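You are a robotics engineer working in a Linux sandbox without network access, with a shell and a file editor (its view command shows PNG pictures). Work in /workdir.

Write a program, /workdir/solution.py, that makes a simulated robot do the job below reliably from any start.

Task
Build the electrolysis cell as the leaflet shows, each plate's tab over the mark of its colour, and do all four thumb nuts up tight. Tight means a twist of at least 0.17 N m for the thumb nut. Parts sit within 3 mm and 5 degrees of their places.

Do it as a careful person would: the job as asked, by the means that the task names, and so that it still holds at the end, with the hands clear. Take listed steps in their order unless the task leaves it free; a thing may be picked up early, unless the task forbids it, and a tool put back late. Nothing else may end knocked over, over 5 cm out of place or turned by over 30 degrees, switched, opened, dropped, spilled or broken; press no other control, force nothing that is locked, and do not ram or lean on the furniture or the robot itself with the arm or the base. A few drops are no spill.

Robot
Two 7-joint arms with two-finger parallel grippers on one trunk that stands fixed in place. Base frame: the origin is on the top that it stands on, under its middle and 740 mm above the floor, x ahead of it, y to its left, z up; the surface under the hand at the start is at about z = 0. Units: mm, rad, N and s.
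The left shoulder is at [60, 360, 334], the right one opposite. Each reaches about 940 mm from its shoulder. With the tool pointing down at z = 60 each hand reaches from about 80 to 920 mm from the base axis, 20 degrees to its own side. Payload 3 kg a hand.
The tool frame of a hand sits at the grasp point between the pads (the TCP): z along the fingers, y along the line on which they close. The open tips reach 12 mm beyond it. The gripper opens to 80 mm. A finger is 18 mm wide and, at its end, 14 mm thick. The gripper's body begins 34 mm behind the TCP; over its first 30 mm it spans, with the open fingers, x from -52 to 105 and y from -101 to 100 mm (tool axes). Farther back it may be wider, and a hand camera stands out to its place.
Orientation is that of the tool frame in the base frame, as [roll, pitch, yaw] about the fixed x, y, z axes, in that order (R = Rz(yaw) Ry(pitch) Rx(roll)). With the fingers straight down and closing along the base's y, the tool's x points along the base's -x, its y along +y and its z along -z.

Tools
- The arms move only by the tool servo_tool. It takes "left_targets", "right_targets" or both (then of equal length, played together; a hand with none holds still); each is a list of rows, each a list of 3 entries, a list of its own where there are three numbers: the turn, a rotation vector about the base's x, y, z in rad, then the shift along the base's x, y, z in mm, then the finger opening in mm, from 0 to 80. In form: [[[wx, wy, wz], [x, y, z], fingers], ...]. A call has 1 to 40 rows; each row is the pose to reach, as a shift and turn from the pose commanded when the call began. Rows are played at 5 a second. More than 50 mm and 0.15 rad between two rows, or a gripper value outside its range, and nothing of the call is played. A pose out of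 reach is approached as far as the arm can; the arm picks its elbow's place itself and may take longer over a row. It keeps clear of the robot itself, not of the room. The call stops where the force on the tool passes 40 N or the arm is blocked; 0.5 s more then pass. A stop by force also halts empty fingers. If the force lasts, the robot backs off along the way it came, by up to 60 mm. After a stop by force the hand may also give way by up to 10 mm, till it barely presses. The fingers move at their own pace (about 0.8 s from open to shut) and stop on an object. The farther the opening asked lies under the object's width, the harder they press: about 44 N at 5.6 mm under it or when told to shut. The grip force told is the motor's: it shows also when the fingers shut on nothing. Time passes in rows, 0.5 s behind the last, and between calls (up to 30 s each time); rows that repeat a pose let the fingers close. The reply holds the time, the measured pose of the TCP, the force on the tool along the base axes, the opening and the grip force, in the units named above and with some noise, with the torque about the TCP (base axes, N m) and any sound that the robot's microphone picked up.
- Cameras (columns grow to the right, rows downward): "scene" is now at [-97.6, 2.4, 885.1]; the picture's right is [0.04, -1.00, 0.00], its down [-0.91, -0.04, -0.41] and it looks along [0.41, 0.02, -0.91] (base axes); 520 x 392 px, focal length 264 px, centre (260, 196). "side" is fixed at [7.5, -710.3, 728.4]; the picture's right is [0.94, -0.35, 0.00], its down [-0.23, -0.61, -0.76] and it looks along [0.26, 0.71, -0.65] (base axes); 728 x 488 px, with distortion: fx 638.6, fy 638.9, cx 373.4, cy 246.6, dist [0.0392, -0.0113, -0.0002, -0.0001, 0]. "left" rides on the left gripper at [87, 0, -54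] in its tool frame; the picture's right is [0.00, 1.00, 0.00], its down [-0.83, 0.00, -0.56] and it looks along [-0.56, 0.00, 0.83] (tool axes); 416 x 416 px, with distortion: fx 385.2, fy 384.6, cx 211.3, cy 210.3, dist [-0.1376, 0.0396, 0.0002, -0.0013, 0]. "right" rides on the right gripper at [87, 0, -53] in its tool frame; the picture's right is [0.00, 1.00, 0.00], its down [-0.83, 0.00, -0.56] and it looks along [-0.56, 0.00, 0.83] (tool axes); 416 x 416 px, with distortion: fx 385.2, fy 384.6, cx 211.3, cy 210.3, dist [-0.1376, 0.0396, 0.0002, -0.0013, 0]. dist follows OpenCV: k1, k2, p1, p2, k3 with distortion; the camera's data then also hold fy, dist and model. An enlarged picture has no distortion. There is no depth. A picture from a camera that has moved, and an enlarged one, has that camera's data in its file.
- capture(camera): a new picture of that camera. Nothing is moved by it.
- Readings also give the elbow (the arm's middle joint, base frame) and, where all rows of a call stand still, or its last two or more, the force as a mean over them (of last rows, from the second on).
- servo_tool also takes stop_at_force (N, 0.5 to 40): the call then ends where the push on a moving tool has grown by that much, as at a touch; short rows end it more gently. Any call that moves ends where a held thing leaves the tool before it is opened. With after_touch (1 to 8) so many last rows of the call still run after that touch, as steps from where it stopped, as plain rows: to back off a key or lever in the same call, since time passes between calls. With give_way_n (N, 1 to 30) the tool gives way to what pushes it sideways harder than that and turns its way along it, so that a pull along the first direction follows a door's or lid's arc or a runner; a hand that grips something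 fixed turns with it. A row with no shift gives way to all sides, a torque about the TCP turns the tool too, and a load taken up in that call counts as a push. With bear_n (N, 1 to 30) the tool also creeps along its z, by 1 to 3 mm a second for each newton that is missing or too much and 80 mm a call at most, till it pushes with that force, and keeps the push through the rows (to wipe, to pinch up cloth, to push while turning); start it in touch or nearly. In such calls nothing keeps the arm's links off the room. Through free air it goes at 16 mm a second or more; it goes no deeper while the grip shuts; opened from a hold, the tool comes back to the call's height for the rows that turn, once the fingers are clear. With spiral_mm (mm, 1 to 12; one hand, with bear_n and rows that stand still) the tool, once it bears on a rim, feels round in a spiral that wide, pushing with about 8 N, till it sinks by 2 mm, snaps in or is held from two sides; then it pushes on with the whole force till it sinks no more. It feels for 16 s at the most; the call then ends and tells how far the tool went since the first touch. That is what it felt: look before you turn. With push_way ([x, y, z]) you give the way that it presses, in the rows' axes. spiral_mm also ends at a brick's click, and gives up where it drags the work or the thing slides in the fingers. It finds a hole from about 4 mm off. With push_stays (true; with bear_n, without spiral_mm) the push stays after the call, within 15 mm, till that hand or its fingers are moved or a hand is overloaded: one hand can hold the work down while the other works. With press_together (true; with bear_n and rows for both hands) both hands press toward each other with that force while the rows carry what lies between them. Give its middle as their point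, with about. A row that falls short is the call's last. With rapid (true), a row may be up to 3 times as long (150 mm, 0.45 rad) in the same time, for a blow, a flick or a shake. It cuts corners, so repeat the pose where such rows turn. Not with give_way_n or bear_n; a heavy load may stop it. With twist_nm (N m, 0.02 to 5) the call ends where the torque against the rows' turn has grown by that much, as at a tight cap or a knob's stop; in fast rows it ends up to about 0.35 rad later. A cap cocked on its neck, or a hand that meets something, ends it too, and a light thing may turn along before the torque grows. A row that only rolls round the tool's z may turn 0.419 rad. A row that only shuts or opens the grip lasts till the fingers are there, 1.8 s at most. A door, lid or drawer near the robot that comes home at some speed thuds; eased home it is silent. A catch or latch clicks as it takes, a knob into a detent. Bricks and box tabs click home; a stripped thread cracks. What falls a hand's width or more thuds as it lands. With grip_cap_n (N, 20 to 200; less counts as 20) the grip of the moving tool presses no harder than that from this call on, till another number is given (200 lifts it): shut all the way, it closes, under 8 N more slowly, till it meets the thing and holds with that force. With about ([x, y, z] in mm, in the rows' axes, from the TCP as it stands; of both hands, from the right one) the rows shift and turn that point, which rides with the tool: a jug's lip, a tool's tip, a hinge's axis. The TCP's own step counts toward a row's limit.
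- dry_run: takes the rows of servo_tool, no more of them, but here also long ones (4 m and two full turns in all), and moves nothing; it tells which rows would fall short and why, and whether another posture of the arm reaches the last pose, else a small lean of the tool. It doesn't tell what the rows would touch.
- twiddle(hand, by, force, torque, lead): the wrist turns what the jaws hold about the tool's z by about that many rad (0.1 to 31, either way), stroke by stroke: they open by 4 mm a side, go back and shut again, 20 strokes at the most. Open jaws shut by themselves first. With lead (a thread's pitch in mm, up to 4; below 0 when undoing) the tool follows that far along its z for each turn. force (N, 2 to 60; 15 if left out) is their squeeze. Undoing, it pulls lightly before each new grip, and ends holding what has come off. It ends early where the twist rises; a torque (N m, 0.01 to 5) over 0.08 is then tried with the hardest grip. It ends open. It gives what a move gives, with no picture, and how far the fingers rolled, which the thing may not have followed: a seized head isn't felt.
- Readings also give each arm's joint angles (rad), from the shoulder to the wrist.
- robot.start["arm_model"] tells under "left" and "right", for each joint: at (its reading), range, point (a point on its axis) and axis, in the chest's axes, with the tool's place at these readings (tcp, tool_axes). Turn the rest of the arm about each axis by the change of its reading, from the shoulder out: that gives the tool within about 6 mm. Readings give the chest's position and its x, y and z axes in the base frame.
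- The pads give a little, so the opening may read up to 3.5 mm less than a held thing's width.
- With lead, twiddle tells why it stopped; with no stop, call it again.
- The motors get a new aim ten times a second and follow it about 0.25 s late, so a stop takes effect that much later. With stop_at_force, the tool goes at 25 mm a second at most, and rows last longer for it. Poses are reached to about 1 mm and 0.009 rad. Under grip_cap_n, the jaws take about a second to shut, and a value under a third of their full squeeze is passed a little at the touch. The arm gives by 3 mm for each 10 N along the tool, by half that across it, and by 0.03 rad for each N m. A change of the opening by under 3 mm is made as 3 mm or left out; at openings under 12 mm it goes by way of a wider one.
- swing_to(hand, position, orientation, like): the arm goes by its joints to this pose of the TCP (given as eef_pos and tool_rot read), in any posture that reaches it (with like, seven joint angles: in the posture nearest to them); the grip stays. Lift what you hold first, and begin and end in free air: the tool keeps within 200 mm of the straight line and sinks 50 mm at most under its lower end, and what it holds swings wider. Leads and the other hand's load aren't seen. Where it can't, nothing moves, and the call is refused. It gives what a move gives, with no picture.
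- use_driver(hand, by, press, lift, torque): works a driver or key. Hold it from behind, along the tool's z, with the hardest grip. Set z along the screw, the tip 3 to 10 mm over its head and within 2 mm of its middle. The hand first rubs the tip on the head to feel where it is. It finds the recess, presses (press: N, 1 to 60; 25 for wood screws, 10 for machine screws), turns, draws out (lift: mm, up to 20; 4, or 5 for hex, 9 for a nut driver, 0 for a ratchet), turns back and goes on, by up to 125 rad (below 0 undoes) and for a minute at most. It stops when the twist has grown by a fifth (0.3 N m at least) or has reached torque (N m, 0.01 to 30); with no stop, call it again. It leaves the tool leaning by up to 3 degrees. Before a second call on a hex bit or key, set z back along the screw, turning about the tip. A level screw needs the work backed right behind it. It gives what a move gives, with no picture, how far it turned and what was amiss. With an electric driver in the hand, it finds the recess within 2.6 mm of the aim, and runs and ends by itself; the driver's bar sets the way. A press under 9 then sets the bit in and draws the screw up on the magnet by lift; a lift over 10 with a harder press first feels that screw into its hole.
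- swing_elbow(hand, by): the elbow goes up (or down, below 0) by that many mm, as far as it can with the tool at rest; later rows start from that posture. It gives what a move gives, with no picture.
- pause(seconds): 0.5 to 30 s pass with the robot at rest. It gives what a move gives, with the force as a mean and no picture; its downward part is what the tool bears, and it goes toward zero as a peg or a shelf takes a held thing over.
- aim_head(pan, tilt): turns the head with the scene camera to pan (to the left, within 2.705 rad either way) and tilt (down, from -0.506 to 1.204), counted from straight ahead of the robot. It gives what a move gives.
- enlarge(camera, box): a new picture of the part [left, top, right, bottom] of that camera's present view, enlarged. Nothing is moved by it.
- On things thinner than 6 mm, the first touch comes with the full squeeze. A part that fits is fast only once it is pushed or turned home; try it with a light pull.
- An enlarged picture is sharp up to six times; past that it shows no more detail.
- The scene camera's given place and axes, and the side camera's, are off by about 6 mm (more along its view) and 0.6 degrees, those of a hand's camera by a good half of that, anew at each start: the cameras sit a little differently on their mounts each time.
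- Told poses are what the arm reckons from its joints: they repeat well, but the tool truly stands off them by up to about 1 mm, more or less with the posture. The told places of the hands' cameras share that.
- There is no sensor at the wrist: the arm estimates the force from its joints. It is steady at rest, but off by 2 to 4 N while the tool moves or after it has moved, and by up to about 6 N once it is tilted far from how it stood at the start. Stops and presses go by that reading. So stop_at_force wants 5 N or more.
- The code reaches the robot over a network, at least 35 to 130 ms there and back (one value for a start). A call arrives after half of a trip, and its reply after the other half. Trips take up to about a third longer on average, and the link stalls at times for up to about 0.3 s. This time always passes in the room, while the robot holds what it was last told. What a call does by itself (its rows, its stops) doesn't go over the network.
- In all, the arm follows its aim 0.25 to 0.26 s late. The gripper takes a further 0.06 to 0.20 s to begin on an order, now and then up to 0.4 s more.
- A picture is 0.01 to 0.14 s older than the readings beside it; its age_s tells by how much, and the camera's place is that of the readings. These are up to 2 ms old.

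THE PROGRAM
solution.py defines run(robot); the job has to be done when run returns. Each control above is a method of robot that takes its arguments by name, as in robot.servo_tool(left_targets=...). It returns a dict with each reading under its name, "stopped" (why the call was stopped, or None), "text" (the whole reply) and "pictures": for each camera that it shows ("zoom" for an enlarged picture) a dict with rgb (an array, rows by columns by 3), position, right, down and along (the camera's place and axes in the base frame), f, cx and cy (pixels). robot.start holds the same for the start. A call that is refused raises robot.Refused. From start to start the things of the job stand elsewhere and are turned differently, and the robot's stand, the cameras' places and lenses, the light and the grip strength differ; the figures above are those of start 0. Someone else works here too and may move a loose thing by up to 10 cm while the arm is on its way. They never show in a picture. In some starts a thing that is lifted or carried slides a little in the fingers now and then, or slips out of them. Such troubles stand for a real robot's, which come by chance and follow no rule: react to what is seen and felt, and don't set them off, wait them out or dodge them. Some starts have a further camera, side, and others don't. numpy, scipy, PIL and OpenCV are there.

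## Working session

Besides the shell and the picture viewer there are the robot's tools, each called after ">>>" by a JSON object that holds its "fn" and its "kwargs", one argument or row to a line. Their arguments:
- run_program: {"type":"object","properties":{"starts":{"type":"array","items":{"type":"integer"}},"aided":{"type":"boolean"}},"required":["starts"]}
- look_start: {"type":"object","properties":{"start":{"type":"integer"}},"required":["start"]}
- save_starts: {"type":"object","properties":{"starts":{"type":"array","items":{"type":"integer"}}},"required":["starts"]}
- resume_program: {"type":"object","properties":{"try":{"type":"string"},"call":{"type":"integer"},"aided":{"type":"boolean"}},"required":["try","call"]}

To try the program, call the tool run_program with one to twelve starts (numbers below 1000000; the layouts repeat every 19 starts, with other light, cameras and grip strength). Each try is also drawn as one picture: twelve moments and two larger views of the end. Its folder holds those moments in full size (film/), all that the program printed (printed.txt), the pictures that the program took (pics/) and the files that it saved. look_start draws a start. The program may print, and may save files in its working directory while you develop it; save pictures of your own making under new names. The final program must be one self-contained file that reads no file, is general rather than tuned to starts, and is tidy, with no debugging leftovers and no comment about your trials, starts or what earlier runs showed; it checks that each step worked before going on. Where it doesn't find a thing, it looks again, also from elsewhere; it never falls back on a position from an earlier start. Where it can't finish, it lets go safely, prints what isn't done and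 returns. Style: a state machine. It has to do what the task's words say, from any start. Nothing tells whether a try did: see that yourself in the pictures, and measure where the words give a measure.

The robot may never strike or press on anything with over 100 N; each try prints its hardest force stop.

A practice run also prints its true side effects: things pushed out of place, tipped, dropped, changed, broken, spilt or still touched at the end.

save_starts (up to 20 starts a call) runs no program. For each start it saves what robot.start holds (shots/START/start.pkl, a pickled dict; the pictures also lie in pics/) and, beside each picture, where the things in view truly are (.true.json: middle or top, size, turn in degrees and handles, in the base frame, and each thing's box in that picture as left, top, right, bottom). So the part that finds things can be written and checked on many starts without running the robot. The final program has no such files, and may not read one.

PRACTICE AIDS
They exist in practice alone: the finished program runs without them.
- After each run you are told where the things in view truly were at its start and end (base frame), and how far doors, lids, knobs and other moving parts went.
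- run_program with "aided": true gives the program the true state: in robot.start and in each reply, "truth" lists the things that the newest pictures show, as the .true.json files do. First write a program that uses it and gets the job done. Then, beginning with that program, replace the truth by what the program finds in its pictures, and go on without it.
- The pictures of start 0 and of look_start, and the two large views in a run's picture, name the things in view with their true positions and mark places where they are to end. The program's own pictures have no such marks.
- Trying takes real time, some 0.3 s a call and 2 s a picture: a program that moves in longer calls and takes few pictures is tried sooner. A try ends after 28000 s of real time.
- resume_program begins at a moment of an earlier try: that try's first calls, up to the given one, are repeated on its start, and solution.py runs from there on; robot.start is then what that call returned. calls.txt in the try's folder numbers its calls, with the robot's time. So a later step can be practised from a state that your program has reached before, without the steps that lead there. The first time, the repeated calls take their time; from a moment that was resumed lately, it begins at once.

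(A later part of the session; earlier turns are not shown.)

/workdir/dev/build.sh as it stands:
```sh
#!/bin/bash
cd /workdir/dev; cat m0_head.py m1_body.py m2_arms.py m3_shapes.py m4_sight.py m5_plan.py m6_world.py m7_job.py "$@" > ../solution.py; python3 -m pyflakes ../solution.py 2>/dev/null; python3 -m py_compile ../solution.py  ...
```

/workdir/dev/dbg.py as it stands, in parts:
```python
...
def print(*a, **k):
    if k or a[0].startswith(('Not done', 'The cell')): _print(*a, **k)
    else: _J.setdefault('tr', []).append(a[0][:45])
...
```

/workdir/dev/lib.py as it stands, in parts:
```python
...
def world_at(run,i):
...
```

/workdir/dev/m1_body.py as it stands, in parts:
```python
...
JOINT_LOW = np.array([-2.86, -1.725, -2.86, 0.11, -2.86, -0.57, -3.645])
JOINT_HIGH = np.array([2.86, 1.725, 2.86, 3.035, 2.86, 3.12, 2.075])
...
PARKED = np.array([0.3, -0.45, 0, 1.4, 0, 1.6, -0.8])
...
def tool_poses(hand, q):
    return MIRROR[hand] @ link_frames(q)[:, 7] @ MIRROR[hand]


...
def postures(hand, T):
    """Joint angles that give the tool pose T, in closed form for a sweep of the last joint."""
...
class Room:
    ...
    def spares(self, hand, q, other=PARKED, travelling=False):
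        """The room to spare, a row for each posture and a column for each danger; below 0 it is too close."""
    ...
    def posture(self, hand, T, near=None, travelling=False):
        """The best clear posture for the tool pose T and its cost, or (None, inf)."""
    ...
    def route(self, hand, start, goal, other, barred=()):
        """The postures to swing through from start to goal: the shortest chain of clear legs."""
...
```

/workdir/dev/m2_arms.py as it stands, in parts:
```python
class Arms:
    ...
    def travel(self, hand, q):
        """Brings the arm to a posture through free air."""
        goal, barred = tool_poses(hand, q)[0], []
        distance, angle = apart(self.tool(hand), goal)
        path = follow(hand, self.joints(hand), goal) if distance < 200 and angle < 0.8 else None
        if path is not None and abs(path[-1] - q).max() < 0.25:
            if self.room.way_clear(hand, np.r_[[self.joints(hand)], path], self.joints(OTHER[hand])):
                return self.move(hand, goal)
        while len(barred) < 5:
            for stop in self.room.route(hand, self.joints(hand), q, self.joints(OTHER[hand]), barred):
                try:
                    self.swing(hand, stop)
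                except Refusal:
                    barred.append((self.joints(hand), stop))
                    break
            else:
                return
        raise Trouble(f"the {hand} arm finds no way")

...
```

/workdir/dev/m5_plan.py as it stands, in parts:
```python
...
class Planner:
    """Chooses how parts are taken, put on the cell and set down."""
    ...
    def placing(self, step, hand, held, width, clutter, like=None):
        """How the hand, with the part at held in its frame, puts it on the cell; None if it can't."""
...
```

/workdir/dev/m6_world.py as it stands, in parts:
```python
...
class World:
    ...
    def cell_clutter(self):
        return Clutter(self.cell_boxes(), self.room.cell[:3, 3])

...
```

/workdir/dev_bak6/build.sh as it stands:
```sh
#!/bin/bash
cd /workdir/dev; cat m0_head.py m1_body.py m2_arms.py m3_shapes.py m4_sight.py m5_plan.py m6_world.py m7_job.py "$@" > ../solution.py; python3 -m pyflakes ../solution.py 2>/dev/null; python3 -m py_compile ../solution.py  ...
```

```bash
cd /workdir; sed -n 135,200p runs/034_start94/log.txt | cut -c1-200; grep -n "^9[0-9]\b\|^10[0-9]\b" runs/034_start94/calls.txt | cut -c1-300 | head -24
```

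```text
    locate gasket (212.9 453.0 19.0 y-90 t1) 0.84  err[-0.1 -0.  -1. ] tt0
    best_fit sheet tray (309.7 369.4 -0.4 y-0 t0) 0.62 
  #79 143.7 servo l  [215.  421.6 111.4] y0 t11 w 38.9 g 0.1 F [0.8, -1.6, 0.2] Mz -0.04  
  #80 145.9 servo l {'stop_at_force': 12.0} [215.3 420.7  72.1] y0 t12 w 38.9 g 0.0 F [-1.4, -0.2, 1.5] Mz 0.0  
  look 16 l
    locate gasket (212.9 452.9 19.2 y-90 t1) 0.80  err[-0.1 -0.1 -0.8] tt0
    best_fit sheet tray (309.7 369.4 -0.4 y-0 t0) 0.62 
   plan left (214.6 421.4 27.2 y0 t169) c4.8 w29.0 o39   part (212.9 452.9 19.1 y-90 t0) held None cpu5
GRIP gasket 0
  #83 148.9 servo l  [214.3 421.2  62.2] y0 t12 w 38.9 g 0.1 F [-2.0, -0.8, 0.5] Mz -0.01  
  #84 150.3 servo l {'stop_at_force': 8.0} [214.9 421.   43.6] y0 t11 w 38.9 g 0.0 F [-1.7, -1.2, -0.1] Mz 0.18  
  #85 151.1 servo l  [214.7 421.3  42.6] y0 t11 w 38.9 g 0.2 F [-1.0, -1.2, 0.4] Mz 0.09  
  #86 152.0 servo l  [214.9 421.4  42.7] y0 t11 w 38.9 g 0.0 F [-0.9, -1.2, 0.2] Mz 0.1  
  #87 153.5 servo l {'stop_at_force': 5.0} [215.2 421.6  27.4] y0 t12 w 38.9 g 0.2 F [0.2, 0.1, 1.4] Mz 0.11  
  #88 154.7 servo l {'grip_cap_n': 20} [215.2 421.6  27.5] y0 t12 w 26.2 g 22.1 F [0.2, 0.5, 1.6] Mz 0.11  
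  #89 155.9 servo l  [215.  421.1  42.2] y0 t12 w 26.2 g 22.6 F [0.6, 0.1, -0.4] Mz 0.09  
  #90 157.1 servo l  [214.9 421.2  72.6] y0 t11 w 26.2 g 21.6 F [1.5, -1.0, -1.7] Mz 0.08  
  #91 158.1 servo l  [214.6 420.7 110.8] y0 t12 w 26.2 g 21.9 F [1.2, -1.0, -0.6] Mz 0.06  
CARRY gasket 0
  look 17 l
    best_fit gasket (210.2 453.1 102.6 y-90 t1) 0.66  err[-2.8  0.1 -0.4] tt1
    best_fit gasket (212.5 450.8 103.6 y-90 t1) 0.58  err[-0.5 -2.2  0.6] tt1
  #94 swing_to REFUSED swing_to was refused: it found no way there; nothing moved
  #95 swing_to REFUSED swing_to was refused: it found no way there; nothing moved
  #96 swing_to REFUSED swing_to was refused: it found no way there; nothing moved
  #97 swing_to REFUSED swing_to was refused: it found no way there; nothing moved
  #98 swing_to REFUSED swing_to was refused: it found no way there; nothing moved
TROUBLE carry the left arm finds no way
RECOVER gasket 0
  #99 162.2 servo l  [214.7 421.8 122.2] y0 t12 w 26.2 g 22.2 F [1.4, -0.8, -1.3] Mz 0.02  
CARRY gasket 0
  look 18 l
    best_fit gasket (210.3 454.0 113.9 y-90 t1) 0.65  err[-2.7  0.  -1.1] tt1
    best_fit gasket (212.6 451.7 115.0 y-90 t1) 0.56  err[-0.4 -2.3 -0. ] tt1
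  #102 swing_to REFUSED swing_to was refused: it found no way there; nothing moved
  #103 swing_to REFUSED swing_to was refused: it found no way there; nothing moved
  #104 swing_to REFUSED swing_to was refused: it found no way there; nothing moved
  #105 165.9 swing l  [305.  329.1 143.9] y-10 t13 w 26.2 g 21.8 F [-0.6, -0.3, -1.7] Mz -0.09  
  #106 swing_to REFUSED swing_to was refused: it found no way there; nothing moved
  #107 swing_to REFUSED swing_to was refused: it found no way there; nothing moved
TROUBLE carry the left arm finds no way
RECOVER gasket 0
CARRY gasket 0
  look 19 l
    best_fit gasket (308.1 358.5 127.9 y-100 t19) 0.62  err[-2.9 -0.5 -2.1] tt19
    best_fit gasket (311.4 356.6 131.3 y-100 t20) 0.57  err[ 0.4 -2.4  1.3] tt19
  #110 172.6 swing l  [170.2 108.9 145. ] y165 t11 w 26.2 g 22.2 F [1.6, 1.3, -0.1] Mz -0.1  
   plan left (170.3 108.9 55.2 y164 t169) c3.4 w29.0 o0   part (212.9 452.9 19.1 y-90 t0) held (-3.1 -32.1 9.5 y90 t169) cpu0
ALIGN gasket 0
  look 20 l
    best_fit gasket (165.9 76.7 136.2 y75 t0) 0.62  err[ 2.9 -0.3 -0.8] tt0
    best_fit gasket (161.0 79.8 138.9 y75 t2) 0.56  err[-2.   2.8  1.9] tt0
    best_fit cell base (166.7 76.3 0.1 y-105 t0) 0.75  err[ 0.7 -0.7  0.1] tt0
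    fit cell base (166.7 76.3 0.1 y-105 t0) 0.76  err[ 0.7 -0.7  0.1] tt0
  #113 175.5 servo l  [171.7 108.3 102.4] y164 t11 w 26.2 g 22.3 F [-0.8, -1.6, 0.7] Mz -0.03  
  #114 177.2 servo l {'stop_at_force': 8.0} [170.7 108.9  77.2] y164 t12 w 26.2 g 22.6 F [1.3, -0.6, 1.4] Mz 0.06  
  look 21 l
    best_fit gasket (166.4 76.7 68.5 y75 t0) 0.59  err[ 2.4 -0.3 -1.5] tt0
    best_fit gasket (161.3 79.9 71.2 y75 t2) 0.57  err[-2.7  2.9  1.2] tt0
    best_fit cell base (166.8 76.6 0.0 y-105 t0) 0.67  err[ 0.8 -0.4  0. ] tt0
    fit cell base (166.8 76.6 0.0 y-105 t0) 0.67  err[ 0.8 -0.4  0. ] tt0
   plan left (171.0 108.7 53.8 y165 t169) c1.4 w29.0 o0   part (212.9 452.9 19.1 y-90 t0) held (-2.6 -32.3 9.1 y90 t169) cpu1
INSERT gasket 0
  #117 179.9 servo l  [170.6 108.7  73.6] y165 t11 w 26.2 g 21.8 F [0.7, -0.3, 1.7] Mz 0.05  
  #118 180.8 servo l  [170.8 108.7  73.3] y165 t11 w 26.2 g 21.8 F [0.4, -0.1, 2.4] Mz 0.09  
  #119 182.9 servo l {'stop_at_force': 12.0} [172.5 108.   55.3] y165 t12 w 26.2 g 22.1 F [6.1, -3.9, 3.0] Mz -0.01  
90:90 157.1 s servo_tool
91:91 158.1 s servo_tool
92:92 159.3 s pause
93:93 159.4 s capture
94:94 162.2 s servo_tool
95:95 163.3 s pause
96:96 163.4 s capture
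97:97 165.9 s swing_to
98:98 167.4 s pause
99:99 167.5 s capture
100:100 172.6 s swing_to
101:101 173.7 s pause
102:102 173.8 s capture
103:103 175.5 s servo_tool
104:104 177.2 s servo_tool
105:105 178.3 s pause
106:106 178.4 s capture
107:107 179.9 s servo_tool
108:108 180.8 s servo_tool
109:109 182.9 s servo_tool
```

```bash
cd /workdir/dev; cat > t42.py <<'EOF'
from lib import *
r='034_start94'
d,room,W,part,step=world_at(r,17)
q0,c=room.posture('left',d['tool'])
print(q0,c)
P=Planner(room,lambda h: q0 if h=='left' else PARKED)
pl=P.placing(step,'left',d['held'],29,W.cell_clutter())
print(pl.high)
barred=[]
for k in range(6):
    rt=room.route('left',q0,pl.high,PARKED,barred)
    a=q0
    for b in rt:
        q=np.linspace(a,b,40); sp=room.spares('left',q,PARKED,True)
        t=tool_poses('left',q)[:,:3,3]
        chord=np.linspace(t[0],t[-1],30)
        print(k,b,t[-1].round(),'spare',sp[:,:5].min(0).round(),'ends',sp[0,:3].round(),sp[-1,:3].round(),'dev',np.linalg.norm(t[:,None]-chord,axis=2).min(1).max().round(),'sink',(min(t[0,2],t[-1,2])-t[:,2].min()).round())
        a=b
    barred.append((q0,rt[0]))
EOF
python3 t42.py; ls /workdir/runs/034_start94; grep -o "left_joint angles[^]]*]" /workdir/runs/034_start94/printed.txt | head -2
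```

```text
None inf
[ 0.8  -0.19  0.46  2.85  0.43  0.62 -2.54]
calls.txt
film
film.png
log.txt
pics
printed.txt
solution.py
views.pklTraceback (most recent call last):
  File "/workdir/dev/t42.py", line 11, in <module>
    rt=room.route('left',q0,pl.high,PARKED,barred)
  File "m1_body", line 265, in route
  File "m1_body", line 263, in usable_leg
  File "m1_body", line 235, in leg_clear
TypeError: unsupported operand type(s) for -: 'float' and 'NoneType'
```

```bash
cd /workdir/dev; cat > t42.py <<'EOF'
from lib import *
r='034_start94'
d,room,W,part,step=world_at(r,17)
qs=postures('left',d['tool']); qs=qs[abs(qs[:,4])<1.9]
sp=room.spares('left',qs); k=sp.min(1).argmax(); print(len(qs),qs[k],sp[k][:4])
for i in np.linspace(0,len(qs)-1,12).astype(int): print(qs[i],sp[i][:4])
q0=qs[k]
P=Planner(room,lambda h: q0 if h=='left' else PARKED)
pl=P.placing(step,'left',d['held'],29,W.cell_clutter())
print(pl.high)
barred=[]
for k in range(6):
    rt=room.route('left',q0,pl.high,PARKED,barred)
    a=q0
    for b in rt:
        q=np.linspace(a,b,40); sp=room.spares('left',q,PARKED,True)
        t=tool_poses('left',q)[:,:3,3]
        chord=np.linspace(t[0],t[-1],30)
        print(k,b,t[-1].round(),'spare',sp[:,:5].min(0).round(),'ends',sp[0,:3].round(),sp[-1,:3].round(),'dev',np.linalg.norm(t[:,None]-chord,axis=2).min(1).max().round(),'sink',(min(t[0,2],t[-1,2])-t[:,2].min()).round())
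        a=b
    barred.append((q0,rt[0]))
EOF
python3 t42.py
```

```text
Traceback (most recent call last):
  File "/workdir/dev/t42.py", line 5, in <module>
    sp=room.spares('left',qs); k=sp.min(1).argmax(); print(len(qs),qs[k],sp[k][:4])
                                 ~~~~~~~~~~~~~~~~^^
ValueError: attempt to get argmax of an empty sequence
```

```bash
cd /workdir/dev; cat > t42.py <<'EOF'
from lib import *
import lib
r='034_start94'
d,room,W,part,step=world_at(r,17)
print(d['tool'])
JOINT_LOW-=0.05; JOINT_HIGH+=0.05
qs=postures('left',d['tool'])
sp=room.spares('left',qs)
for i in np.linspace(0,len(qs)-1,12).astype(int): print(qs[i],sp[i][:4])
EOF
python3 t42.py; sed -n 125,134p /workdir/runs/034_start94/log.txt | cut -c1-200
```

```text
[[  0.98   0.    -0.2  214.6 ]
 [  0.01  -1.     0.   420.8 ]
 [ -0.2   -0.01  -0.98 110.8 ]
 [  0.     0.     0.     1.  ]]
[ 1.08  0.52 -1.6   2.88 -2.37 -0.61 -1.27] [ -0.7  408.68 226.65 205.83]
[ 1.05  0.39 -1.53  2.84 -2.56 -0.54 -1.04] [ -0.07 424.78 240.53 203.13]
[ 0.99  0.28 -1.41  2.81 -2.75 -0.5  -0.8 ] [  1.47 441.64 254.07 199.79]
[-0.93  0.09  0.72  2.8   2.91 -0.48  0.02] [ 24.04 505.96 301.99 194.05]
[-1.38  0.17  1.23  2.81  2.73 -0.51  0.25] [  9.16 530.26 317.97 192.28]
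[-1.54  0.28  1.43  2.84  2.54 -0.55  0.48] [  2.99 561.   336.71 191.45]
[-2.06 -0.52  1.54  2.88 -2.37 -0.61 -1.27] [ -0.7  408.68 226.65 205.83]
[-2.09 -0.39  1.62  2.84 -2.56 -0.54 -1.04] [ -0.07 424.78 240.53 203.13]
[-2.15 -0.28  1.73  2.81 -2.75 -0.5  -0.8 ] [  1.47 441.64 254.07 199.79]
[ 1.81 -0.16 -1.97  2.81  2.76 -0.5   0.21] [ 11.23 525.85 315.16 192.53]
[ 1.62 -0.26 -1.73  2.84  2.57 -0.54  0.45] [  3.58 555.27 333.32 191.51]
[ 1.54 -0.39 -1.61  2.87  2.38 -0.61  0.68] [  1.15 564.88 339.74 191.18]
  #71 125.8 swing l  [214.4 466.5 129.4] y-89 t27 w 80.0 g 0.1 F [1.2, -1.4, 0.4] Mz -0.03  
  look 14 l
    locate gasket (213.2 453.0 19.0 y-90 t0) 0.85  err[ 0.2  0.  -1. ] tt0
    locate membrane frame (298.5 443.1 19.5 y-85 t2) 0.79  err[ 0.5  0.1 -0.5] tt0
    locate cathode plate (207.9 319.4 18.6 y-94 t2) 0.45  err[ 0.1 -1.5 -1.4] tt0
    best_fit sheet tray (309.6 369.4 -0.3 y-0 t0) 0.62 
  #74 132.1 swing l  [399.  573.  328.8] y160 t66 w 80.0 g 0.1 F [-1.0, 0.4, 2.3] Mz -0.37  
  #75 138.6 swing l  [379.3 538.3 173.6] y-4 t26 w 80.0 g 0.1 F [1.4, -1.3, 0.4] Mz 0.13  
  #76 140.2 swing l  [214.1 421.9 111.7] y0 t11 w 80.0 g 0.0 F [1.1, -1.0, 0.6] Mz -0.04  
  look 15 l
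```

```bash
cd /workdir/dev; sed -i 's/while len(barred) < 5:/while len(barred) < 8:/' m2_arms.py; ./build.sh dbg.py
```

```text
2490 ../solution.py
```

>>> {"fn": "run_program", "kwargs": {
  "starts": [68,87,76,78,79,80,81,82,83,84,85,86],
  "aided": true
}}

```text
start 68: the program ran to its end; ended at 1911 s after 1467 calls; force stops 0; side effects: none; picture: runs/035_start68/film.png
truly, at the start (base frame, mm): cell base middle [276.0, -14.0, 40.0], turned -88.0 degrees; cell gasket middle [290.0, 354.0, 18.0], turned -88.0 degrees; anode plate middle [376.0, 199.0, 20.0], turned -90.0 degrees; membrane frame middle [438.0, 354.0, 6.0], turned -91.0 degrees; cathode plate middle [264.0, 201.0, 20.0], turned -89.0 degrees; cell gasket middle [453.0, 222.0, 14.0], turned -90.0 degrees; top cell block middle [96.0, -219.0, 9.0], turned -98.0 degrees; clamp bar middle [416.0, -172.0, 8.0], turned -100.0 degrees; clamp bar middle [407.0, -306.0, 18.0], turned -90.0 degrees; thumb nut middle [587.0, -276.0, 8.0], turned -46.0 degrees; thumb nut middle [187.0, -129.0, 8.0], turned 23.0 degrees; thumb nut middle [331.0, -406.0, 8.0], turned 27.0 degrees; thumb nut middle [391.0, 40.0, 8.0], turned -141.0 degrees; leaflet middle [619.0, -26.0, 133.0], turned -86.0 degrees
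truly, at the end (base frame, mm): cell base middle [276.0, -15.0, 40.0], turned -89.0 degrees; cell gasket middle [276.0, -14.0, 31.0], turned -88.0 degrees; anode plate middle [276.0, -3.0, 34.0], turned -88.0 degrees; membrane frame middle [276.0, -15.0, 37.0], turned -88.0 degrees; cathode plate middle [276.0, -27.0, 41.0], turned -88.0 degrees; cell gasket middle [276.0, -15.0, 44.0], turned 92.0 degrees; top cell block middle [276.0, -15.0, 54.0], turned -88.0 degrees; clamp bar middle [276.0, -40.0, 67.0], turned -89.0 degrees; clamp bar middle [274.0, 11.0, 67.0], turned -89.0 degrees; thumb nut middle [315.0, 12.0, 79.0], turned -61.0 degrees; thumb nut middle [235.0, 10.0, 79.0], turned 131.0 degrees; thumb nut middle [236.0, -42.0, 79.0], turned 8.0 degrees; thumb nut middle [316.0, -40.0, 79.0], turned 23.0 degrees
The cell is built and its four nuts are tight.

start 87: the program ran to its end; ended at 1630 s after 1298 calls; force stops 0; side effects: none; picture: runs/035_start87/film.png
truly, at the start (base frame, mm): cell base middle [276.0, -14.0, 40.0], turned -88.0 degrees; cell gasket middle [290.0, 354.0, 18.0], turned -88.0 degrees; anode plate middle [376.0, 199.0, 20.0], turned -90.0 degrees; membrane frame middle [438.0, 354.0, 6.0], turned -91.0 degrees; cathode plate middle [264.0, 201.0, 20.0], turned -89.0 degrees; cell gasket middle [453.0, 222.0, 14.0], turned -90.0 degrees; top cell block middle [96.0, -219.0, 9.0], turned -98.0 degrees; clamp bar middle [416.0, -172.0, 8.0], turned -100.0 degrees; clamp bar middle [407.0, -306.0, 18.0], turned -90.0 degrees; thumb nut middle [587.0, -276.0, 8.0], turned -46.0 degrees; thumb nut middle [187.0, -129.0, 8.0], turned 23.0 degrees; thumb nut middle [331.0, -406.0, 8.0], turned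 27.0 degrees; thumb nut middle [391.0, 40.0, 8.0], turned -141.0 degrees; leaflet middle [619.0, -26.0, 133.0], turned -86.0 degrees
truly, at the end (base frame, mm): cell base middle [276.0, -15.0, 40.0], turned -88.0 degrees; cell gasket middle [276.0, -16.0, 31.0], turned -87.0 degrees; anode plate middle [276.0, -4.0, 34.0], turned -88.0 degrees; membrane frame middle [276.0, -15.0, 37.0], turned -88.0 degrees; cathode plate middle [277.0, -27.0, 41.0], turned -88.0 degrees; cell gasket middle [276.0, -15.0, 44.0], turned 92.0 degrees; top cell block middle [276.0, -15.0, 54.0], turned -88.0 degrees; clamp bar middle [277.0, -41.0, 67.0], turned -88.0 degrees; clamp bar middle [274.0, 10.0, 67.0], turned -88.0 degrees; thumb nut middle [315.0, 12.0, 79.0], turned -77.0 degrees; thumb nut middle [235.0, 9.0, 79.0], turned 116.0 degrees; thumb nut middle [237.0, -43.0, 79.0], turned 7.0 degrees; thumb nut middle [317.0, -40.0, 79.0], turned 24.0 degrees
The cell is built and its four nuts are tight.

start 76: the program ran to its end; ended at 1551 s after 1233 calls; force stops 0; side effects: none; picture: runs/035_start76/film.png
truly, at the start (base frame, mm): cell base middle [238.0, 20.0, 40.0], turned 27.0 degrees; cell gasket middle [261.0, 337.0, 20.0], turned -95.0 degrees; anode plate middle [373.0, 211.0, 20.0], turned -86.0 degrees; membrane frame middle [345.0, 342.0, 20.0], turned -100.0 degrees; cathode plate middle [274.0, 203.0, 20.0], turned -99.0 degrees; cell gasket middle [459.0, 220.0, 14.0], turned -96.0 degrees; top cell block middle [141.0, -165.0, 9.0], turned 157.0 degrees; clamp bar middle [423.0, -236.0, 17.0], turned -85.0 degrees; clamp bar middle [388.0, -291.0, 18.0], turned -89.0 degrees; thumb nut middle [289.0, -126.0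, 8.0], turned -18.0 degrees; thumb nut middle [592.0, -280.0, 8.0], turned 4.0 degrees; thumb nut middle [468.0, -192.0, 12.0], turned 135.0 degrees; thumb nut middle [415.0, -329.0, 12.0], turned 168.0 degrees; leaflet middle [634.0, -1.0, 133.0], turned -89.0 degrees
truly, at the end (base frame, mm): cell base middle [238.0, 18.0, 40.0], turned 27.0 degrees; cell gasket middle [238.0, 18.0, 31.0], turned -153.0 degrees; anode plate middle [227.0, 13.0, 34.0], turned 27.0 degrees; membrane frame middle [238.0, 17.0, 37.0], turned -153.0 degrees; cathode plate middle [248.0, 23.0, 41.0], turned 27.0 degrees; cell gasket middle [238.0, 18.0, 44.0], turned 26.0 degrees; top cell block middle [238.0, 18.0, 54.0], turned -153.0 degrees; clamp bar middle [215.0, 6.0, 67.0], turned -154.0 degrees; clamp bar middle [260.0, 30.0, 67.0], turned 27.0 degrees; thumb nut middle [243.0, 65.0, 79.0], turned 139.0 degrees; thumb nut middle [197.0, 42.0, 79.0], turned -59.0 degrees; thumb nut middle [279.0, -6.0, 79.0], turned 155.0 degrees; thumb nut middle [232.0, -29.0, 79.0], turned -159.0 degrees
The cell is built and its four nuts are tight.

start 78: the program ran to its end; ended at 1718 s after 1380 calls; force stops 0; side effects: none; picture: runs/035_start78/film.png
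truly, at the start (base frame, mm): cell base middle [290.0, 5.0, 40.0], turned 31.0 degrees; cell gasket middle [269.0, 347.0, 20.0], turned -89.0 degrees; anode plate middle [363.0, 220.0, 20.0], turned -88.0 degrees; membrane frame middle [442.0, 358.0, 6.0], turned -87.0 degrees; cathode plate middle [275.0, 202.0, 20.0], turned -91.0 degrees; cell gasket middle [452.0, 223.0, 14.0], turned -103.0 degrees; top cell block middle [260.0, -175.0, 9.0], turned -67.0 degrees; clamp bar middle [409.0, -200.0, 18.0], turned -82.0 degrees; clamp bar middle [389.0, -270.0, 18.0], turned -90.0 degrees; thumb nut middle [279.0, -416.0, 8.0], turned -129.0 degrees; thumb nut middle [448.0, -61.0, 8.0], turned -19.0 degrees; thumb nut middle [450.0, -396.0, 8.0], turned -160.0 degrees; thumb nut middle [281.0, -320.0, 8.0], turned 162.0 degrees; leaflet middle [623.0, -35.0, 133.0], turned -89.0 degrees
truly, at the end (base frame, mm): cell base middle [290.0, 5.0, 40.0], turned 31.0 degrees; cell gasket middle [290.0, 4.0, 31.0], turned -149.0 degrees; anode plate middle [279.0, -2.0, 34.0], turned 31.0 degrees; membrane frame middle [290.0, 4.0, 37.0], turned -149.0 degrees; cathode plate middle [301.0, 11.0, 41.0], turned 31.0 degrees; cell gasket middle [290.0, 4.0, 44.0], turned -149.0 degrees; top cell block middle [290.0, 4.0, 54.0], turned 31.0 degrees; clamp bar middle [268.0, -8.0, 67.0], turned -149.0 degrees; clamp bar middle [311.0, 18.0, 67.0], turned -149.0 degrees; thumb nut middle [247.0, 26.0, 79.0], turned 149.0 degrees; thumb nut middle [292.0, 52.0, 79.0], turned 152.0 degrees; thumb nut middle [288.0, -43.0, 79.0], turned -100.0 degrees; thumb nut middle [333.0, -16.0, 79.0], turned 80.0 degrees
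The cell is built and its four nuts are tight.

start 79: the program ran to its end; ended at 1948 s after 1359 calls; force stops 0; side effects: none; picture: runs/035_start79/film.png
truly, at the start (base frame, mm): cell base middle [180.0, -79.0, 40.0], turned 1.0 degrees; cell gasket middle [237.0, 298.0, 19.0], turned -90.0 degrees; anode plate middle [319.0, 148.0, 20.0], turned -86.0 degrees; membrane frame middle [362.0, 302.0, 6.0], turned -91.0 degrees; cathode plate middle [223.0, 173.0, 20.0], turned -89.0 degrees; cell gasket middle [403.0, 166.0, 17.0], turned -93.0 degrees; top cell block middle [154.0, -234.0, 9.0], turned -51.0 degrees; clamp bar middle [355.0, -284.0, 18.0], turned -81.0 degrees; clamp bar middle [350.0, -351.0, 18.0], turned -94.0 degrees; thumb nut middle [325.0, -58.0, 8.0], turned 67.0 degrees; thumb nut middle [294.0, -197.0, 12.0], turned 3.0 degrees; thumb nut middle [318.0, -430.0, 8.0], turned 173.0 degrees; thumb nut middle [398.0, -42.0, 8.0], turned 33.0 degrees; leaflet middle [550.0, -123.0, 133.0], turned -92.0 degrees
truly, at the end (base frame, mm): cell base middle [181.0, -62.0, 40.0], turned 1.0 degrees; cell gasket middle [181.0, -62.0, 44.0], turned -179.0 degrees; anode plate middle [169.0, -63.0, 34.0], turned 1.0 degrees; membrane frame middle [181.0, -62.0, 38.0], turned -179.0 degrees; cathode plate middle [193.0, -62.0, 41.0], turned 1.0 degrees; cell gasket middle [180.0, -62.0, 31.0], turned -180.0 degrees; top cell block middle [180.0, -62.0, 55.0], turned 1.0 degrees; clamp bar middle [154.0, -62.0, 68.0], turned -179.0 degrees; clamp bar middle [206.0, -61.0, 68.0], turned -179.0 degrees; thumb nut middle [154.0, -22.0, 79.0], turned -156.0 degrees; thumb nut middle [206.0, -22.0, 79.0], turned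 23.0 degrees; thumb nut middle [207.0, -102.0, 79.0], turned -104.0 degrees; thumb nut middle [155.0, -102.0, 79.0], turned -51.0 degrees
The cell is built and its four nuts are tight.

start 80: the program ran to its end; ended at 446 s after 299 calls; force stops 1, the hardest at 40 N; side effects: none; picture: runs/035_start80/film.png
truly, at the start (base frame, mm): cell base middle [301.0, 121.0, 40.0], turned 138.0 degrees; cell gasket middle [293.0, 455.0, 16.0], turned -87.0 degrees; anode plate middle [370.0, 308.0, 20.0], turned -94.0 degrees; membrane frame middle [441.0, 456.0, 6.0], turned -90.0 degrees; cathode plate middle [286.0, 302.0, 19.0], turned -92.0 degrees; cell gasket middle [451.0, 294.0, 20.0], turned -90.0 degrees; top cell block middle [469.0, 141.0, 9.0], turned -78.0 degrees; clamp bar middle [434.0, -140.0, 15.0], turned -91.0 degrees; clamp bar middle [412.0, -185.0, 18.0], turned -88.0 degrees; thumb nut middle [182.0, -226.0, 8.0], turned 40.0 degrees; thumb nut middle [122.0, -71.0, 8.0], turned 172.0 degrees; thumb nut middle [236.0, -3.0, 8.0], turned 1.0 degrees; thumb nut middle [422.0, -75.0, 12.0], turned 29.0 degrees; leaflet middle [632.0, 37.0, 133.0], turned -90.0 degrees
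truly, at the end (base frame, mm): cell base middle [301.0, 121.0, 40.0], turned 138.0 degrees; cell gasket middle [293.0, 455.0, 16.0], turned -87.0 degrees; anode plate middle [310.0, 113.0, 35.0], turned 138.0 degrees; membrane frame middle [300.0, 122.0, 38.0], turned -42.0 degrees; cathode plate middle [298.0, 323.0, 32.0], turned -89.0 degrees; cell gasket middle [301.0, 122.0, 32.0], turned -43.0 degrees; top cell block middle [469.0, 141.0, 9.0], turned -78.0 degrees; clamp bar middle [434.0, -140.0, 15.0], turned -91.0 degrees; clamp bar middle [412.0, -185.0, 18.0], turned -88.0 degrees; thumb nut middle [182.0, -226.0, 8.0], turned 40.0 degrees; thumb nut middle [122.0, -71.0, 8.0], turned 172.0 degrees; thumb nut middle [236.0, -3.0, 8.0], turned 1.0 degrees; thumb nut middle [422.0, -75.0, 12.0], turned 29.0 degrees
Not done: cathode plate not on; gasket not on; top block not on; clamp bar not on; clamp bar not on; thumb nut not on; thumb nut not on; thumb nut not on; thumb nut not on; thumb nuts not all tight

start 81: the program ran to its end; ended at 250 s after 281 calls; force stops 0; side effects: none; picture: runs/035_start81/film.png
truly, at the start (base frame, mm): cell base middle [215.0, 36.0, 40.0], turned -164.0 degrees; cell gasket middle [213.0, 399.0, 20.0], turned -88.0 degrees; anode plate middle [330.0, 257.0, 20.0], turned -94.0 degrees; membrane frame middle [321.0, 400.0, 20.0], turned -77.0 degrees; cathode plate middle [229.0, 274.0, 20.0], turned -93.0 degrees; cell gasket middle [405.0, 245.0, 20.0], turned -90.0 degrees; top cell block middle [200.0, -217.0, 9.0], turned -124.0 degrees; clamp bar middle [355.0, -196.0, 18.0], turned -91.0 degrees; clamp bar middle [340.0, -239.0, 18.0], turned -96.0 degrees; thumb nut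 middle [344.0, -283.0, 12.0], turned 85.0 degrees; thumb nut middle [65.0, -63.0, 8.0], turned 10.0 degrees; thumb nut middle [358.0, -82.0, 9.0], turned 29.0 degrees; thumb nut middle [510.0, -231.0, 8.0], turned 152.0 degrees; leaflet middle [558.0, 43.0, 133.0], turned -88.0 degrees
truly, at the end (base frame, mm): cell base middle [215.0, 36.0, 40.0], turned -164.0 degrees; cell gasket middle [213.0, 399.0, 20.0], turned -88.0 degrees; anode plate middle [226.0, 39.0, 35.0], turned -165.0 degrees; membrane frame middle [271.0, 271.0, 14.0], turned -88.0 degrees; cathode plate middle [229.0, 274.0, 20.0], turned -93.0 degrees; cell gasket middle [216.0, 36.0, 32.0], turned -164.0 degrees; top cell block middle [200.0, -217.0, 9.0], turned -124.0 degrees; clamp bar middle [355.0, -196.0, 18.0], turned -91.0 degrees; clamp bar middle [340.0, -239.0, 18.0], turned -96.0 degrees; thumb nut middle [344.0, -283.0, 12.0], turned 85.0 degrees; thumb nut middle [65.0, -63.0, 8.0], turned 10.0 degrees; thumb nut middle [358.0, -82.0, 9.0], turned 29.0 degrees; thumb nut middle [510.0, -231.0, 8.0], turned 152.0 degrees
Not done: membrane frame not on; cathode plate not on; gasket not on; top block not on; clamp bar not on; clamp bar not on; thumb nut not on; thumb nut not on; thumb nut not on; thumb nut not on; thumb nuts not all tight

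start 82: the program ran to its end; ended at 1494 s after 1164 calls; force stops 0; side effects: none; picture: runs/035_start82/film.png
truly, at the start (base frame, mm): cell base middle [366.0, -7.0, 40.0], turned 6.0 degrees; cell gasket middle [255.0, 352.0, 20.0], turned -91.0 degrees; anode plate middle [360.0, 207.0, 20.0], turned -90.0 degrees; membrane frame middle [357.0, 341.0, 20.0], turned -75.0 degrees; cathode plate middle [278.0, 200.0, 20.0], turned -90.0 degrees; cell gasket middle [463.0, 202.0, 20.0], turned -83.0 degrees; top cell block middle [236.0, -293.0, 9.0], turned -161.0 degrees; clamp bar middle [401.0, -225.0, 18.0], turned -93.0 degrees; clamp bar middle [404.0, -279.0, 18.0], turned -90.0 degrees; thumb nut middle [404.0, -353.0, 12.0], turned -84.0 degrees; thumb nut middle [222.0, 21.0, 8.0], turned -98.0 degrees; thumb nut middle [313.0, -119.0, 8.0], turned 138.0 degrees; thumb nut middle [490.0, -178.0, 12.0], turned 70.0 degrees; leaflet middle [627.0, -20.0, 133.0], turned -89.0 degrees
truly, at the end (base frame, mm): cell base middle [364.0, -8.0, 40.0], turned 5.0 degrees; cell gasket middle [364.0, -8.0, 44.0], turned -175.0 degrees; anode plate middle [352.0, -8.0, 34.0], turned 5.0 degrees; membrane frame middle [364.0, -7.0, 38.0], turned 5.0 degrees; cathode plate middle [376.0, -6.0, 41.0], turned 6.0 degrees; cell gasket middle [365.0, -8.0, 31.0], turned 5.0 degrees; top cell block middle [364.0, -7.0, 55.0], turned 5.0 degrees; clamp bar middle [338.0, -9.0, 68.0], turned -175.0 degrees; clamp bar middle [389.0, -5.0, 68.0], turned -175.0 degrees; thumb nut middle [335.0, 30.0, 79.0], turned -177.0 degrees; thumb nut middle [387.0, 35.0, 79.0], turned -108.0 degrees; thumb nut middle [342.0, -50.0, 79.0], turned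 16.0 degrees; thumb nut middle [394.0, -45.0, 79.0], turned -110.0 degrees
The cell is built and its four nuts are tight.

start 83: the program ran to its end; ended at 1436 s after 1096 calls; force stops 0; side effects: none; picture: runs/035_start83/film.png
truly, at the start (base frame, mm): cell base middle [274.0, 65.0, 40.0], turned -131.0 degrees; cell gasket middle [215.0, 395.0, 20.0], turned -90.0 degrees; anode plate middle [316.0, 271.0, 20.0], turned -84.0 degrees; membrane frame middle [306.0, 401.0, 20.0], turned -84.0 degrees; cathode plate middle [223.0, 270.0, 20.0], turned -82.0 degrees; cell gasket middle [405.0, 245.0, 20.0], turned -90.0 degrees; top cell block middle [172.0, -184.0, 9.0], turned 68.0 degrees; clamp bar middle [340.0, -172.0, 18.0], turned -92.0 degrees; clamp bar middle [372.0, -228.0, 17.0], turned -88.0 degrees; thumb nut middle [350.0, -358.0, 8.0], turned 118.0 degrees; thumb nut middle [128.0, 29.0, 8.0], turned -97.0 degrees; thumb nut middle [100.0, -33.0, 8.0], turned -166.0 degrees; thumb nut middle [405.0, 18.0, 8.0], turned -179.0 degrees; leaflet middle [570.0, -32.0, 133.0], turned -93.0 degrees
truly, at the end (base frame, mm): cell base middle [273.0, 64.0, 40.0], turned -131.0 degrees; cell gasket middle [273.0, 65.0, 44.0], turned -130.0 degrees; anode plate middle [281.0, 73.0, 34.0], turned -131.0 degrees; membrane frame middle [273.0, 64.0, 38.0], turned -130.0 degrees; cathode plate middle [266.0, 55.0, 41.0], turned -131.0 degrees; cell gasket middle [274.0, 64.0, 31.0], turned -131.0 degrees; top cell block middle [273.0, 65.0, 55.0], turned 49.0 degrees; clamp bar middle [257.0, 44.0, 68.0], turned -131.0 degrees; clamp bar middle [290.0, 84.0, 68.0], turned -131.0 degrees; thumb nut middle [226.0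, 70.0, 79.0], turned -140.0 degrees; thumb nut middle [260.0, 110.0, 79.0], turned -116.0 degrees; thumb nut middle [321.0, 58.0, 79.0], turned 22.0 degrees; thumb nut middle [287.0, 18.0, 79.0], turned 125.0 degrees
The cell is built and its four nuts are tight.

start 84: the program ran to its end; ended at 1660 s after 1258 calls; force stops 0; side effects: none; picture: runs/035_start84/film.png
truly, at the start (base frame, mm): cell base middle [194.0, -54.0, 40.0], turned 101.0 degrees; cell gasket middle [278.0, 352.0, 20.0], turned -95.0 degrees; anode plate middle [360.0, 207.0, 20.0], turned -90.0 degrees; membrane frame middle [383.0, 336.0, 19.0], turned -110.0 degrees; cathode plate middle [277.0, 220.0, 20.0], turned -82.0 degrees; cell gasket middle [452.0, 214.0, 18.0], turned -76.0 degrees; top cell block middle [380.0, -37.0, 9.0], turned 73.0 degrees; clamp bar middle [417.0, -175.0, 8.0], turned -105.0 degrees; clamp bar middle [414.0, -310.0, 18.0], turned -68.0 degrees; thumb nut middle [587.0, -328.0, 8.0], turned -136.0 degrees; thumb nut middle [269.0, -350.0, 8.0], turned -109.0 degrees; thumb nut middle [193.0, -292.0, 8.0], turned 55.0 degrees; thumb nut middle [259.0, -204.0, 8.0], turned -140.0 degrees; leaflet middle [625.0, 76.0, 133.0], turned -91.0 degrees
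truly, at the end (base frame, mm): cell base middle [192.0, -51.0, 40.0], turned 101.0 degrees; cell gasket middle [192.0, -51.0, 44.0], turned -79.0 degrees; anode plate middle [194.0, -62.0, 34.0], turned 101.0 degrees; membrane frame middle [192.0, -50.0, 38.0], turned -80.0 degrees; cathode plate middle [190.0, -39.0, 41.0], turned 101.0 degrees; cell gasket middle [192.0, -51.0, 31.0], turned -79.0 degrees; top cell block middle [192.0, -51.0, 55.0], turned 101.0 degrees; clamp bar middle [198.0, -76.0, 68.0], turned -80.0 degrees; clamp bar middle [188.0, -26.0, 68.0], turned 101.0 degrees; thumb nut middle [236.0, -69.0, 79.0], turned 7.0 degrees; thumb nut middle [227.0, -18.0, 79.0], turned 8.0 degrees; thumb nut middle [158.0, -84.0, 79.0], turned 142.0 degrees; thumb nut middle [148.0, -32.0, 79.0], turned -88.0 degrees
The cell is built and its four nuts are tight.

start 85: the program ran to its end; ended at 2611 s after 1626 calls; force stops 1, the hardest at 40 N; side effects: none; picture: runs/035_start85/film.png
truly, at the start (base frame, mm): cell base middle [159.0, 124.0, 40.0], turned -174.0 degrees; cell gasket middle [261.0, 452.0, 20.0], turned -94.0 degrees; anode plate middle [368.0, 321.0, 20.0], turned -95.0 degrees; membrane frame middle [437.0, 457.0, 6.0], turned -89.0 degrees; cathode plate middle [279.0, 306.0, 20.0], turned -93.0 degrees; cell gasket middle [455.0, 295.0, 20.0], turned -90.0 degrees; top cell block middle [125.0, -162.0, 9.0], turned -31.0 degrees; clamp bar middle [405.0, -96.0, 18.0], turned -100.0 degrees; clamp bar middle [407.0, -201.0, 18.0], turned -97.0 degrees; thumb nut middle [254.0, -89.0, 8.0], turned -172.0 degrees; thumb nut middle [448.0, 127.0, 8.0], turned 137.0 degrees; thumb nut middle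 [533.0, -223.0, 8.0], turned 172.0 degrees; thumb nut middle [465.0, -149.0, 12.0], turned -2.0 degrees; leaflet middle [606.0, 139.0, 133.0], turned -88.0 degrees
truly, at the end (base frame, mm): cell base middle [159.0, 125.0, 40.0], turned -174.0 degrees; cell gasket middle [159.0, 126.0, 44.0], turned -174.0 degrees; anode plate middle [170.0, 127.0, 34.0], turned -174.0 degrees; membrane frame middle [158.0, 125.0, 37.0], turned 6.0 degrees; cathode plate middle [146.0, 124.0, 41.0], turned -174.0 degrees; cell gasket middle [159.0, 125.0, 31.0], turned 6.0 degrees; top cell block middle [158.0, 125.0, 54.0], turned -174.0 degrees; clamp bar middle [134.0, 122.0, 67.0], turned 6.0 degrees; clamp bar middle [184.0, 128.0, 67.0], turned 6.0 degrees; thumb nut middle [158.0, 71.0, 23.0], turned -91.0 degrees; thumb nut middle [180.0, 168.0, 78.0], turned -52.0 degrees; thumb nut middle [128.0, 162.0, 78.0], turned 53.0 degrees; thumb nut middle [137.0, 83.0, 78.0], turned -169.0 degrees
Not done: thumb nut not on; thumb nuts not all tight

start 86: the program ran to its end; ended at 1355 s after 1081 calls; force stops 0; side effects: none; picture: runs/035_start86/film.png
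truly, at the start (base frame, mm): cell base middle [200.0, 37.0, 40.0], turned 8.0 degrees; cell gasket middle [267.0, 345.0, 20.0], turned -98.0 degrees; anode plate middle [366.0, 207.0, 20.0], turned -74.0 degrees; membrane frame middle [366.0, 343.0, 20.0], turned -99.0 degrees; cathode plate middle [265.0, 193.0, 20.0], turned -90.0 degrees; cell gasket middle [468.0, 192.0, 20.0], turned -88.0 degrees; top cell block middle [161.0, -217.0, 9.0], turned -27.0 degrees; clamp bar middle [399.0, -193.0, 18.0], turned -85.0 degrees; clamp bar middle [432.0, -237.0, 15.0], turned -93.0 degrees; thumb nut middle [468.0, -27.0, 8.0], turned 45.0 degrees; thumb nut middle [356.0, -384.0, 8.0], turned 20.0 degrees; thumb nut middle [320.0, 29.0, 8.0], turned 148.0 degrees; thumb nut middle [411.0, 2.0, 8.0], turned -5.0 degrees; leaflet middle [629.0, 0.0, 133.0], turned -90.0 degrees
truly, at the end (base frame, mm): cell base middle [201.0, 35.0, 40.0], turned 8.0 degrees; cell gasket middle [201.0, 35.0, 44.0], turned -172.0 degrees; anode plate middle [189.0, 33.0, 34.0], turned 8.0 degrees; membrane frame middle [201.0, 35.0, 38.0], turned 8.0 degrees; cathode plate middle [213.0, 37.0, 41.0], turned 8.0 degrees; cell gasket middle [201.0, 35.0, 31.0], turned 8.0 degrees; top cell block middle [201.0, 35.0, 55.0], turned 9.0 degrees; clamp bar middle [176.0, 31.0, 68.0], turned 8.0 degrees; clamp bar middle [226.0, 39.0, 68.0], turned 8.0 degrees; thumb nut middle [181.0, -9.0, 79.0], turned -131.0 degrees; thumb nut middle [232.0, -1.0, 79.0], turned -42.0 degrees; thumb nut middle [169.0, 71.0, 79.0], turned 141.0 degrees; thumb nut middle [221.0, 78.0, 79.0], turned 117.0 degrees
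The cell is built and its four nuts are tight.
```

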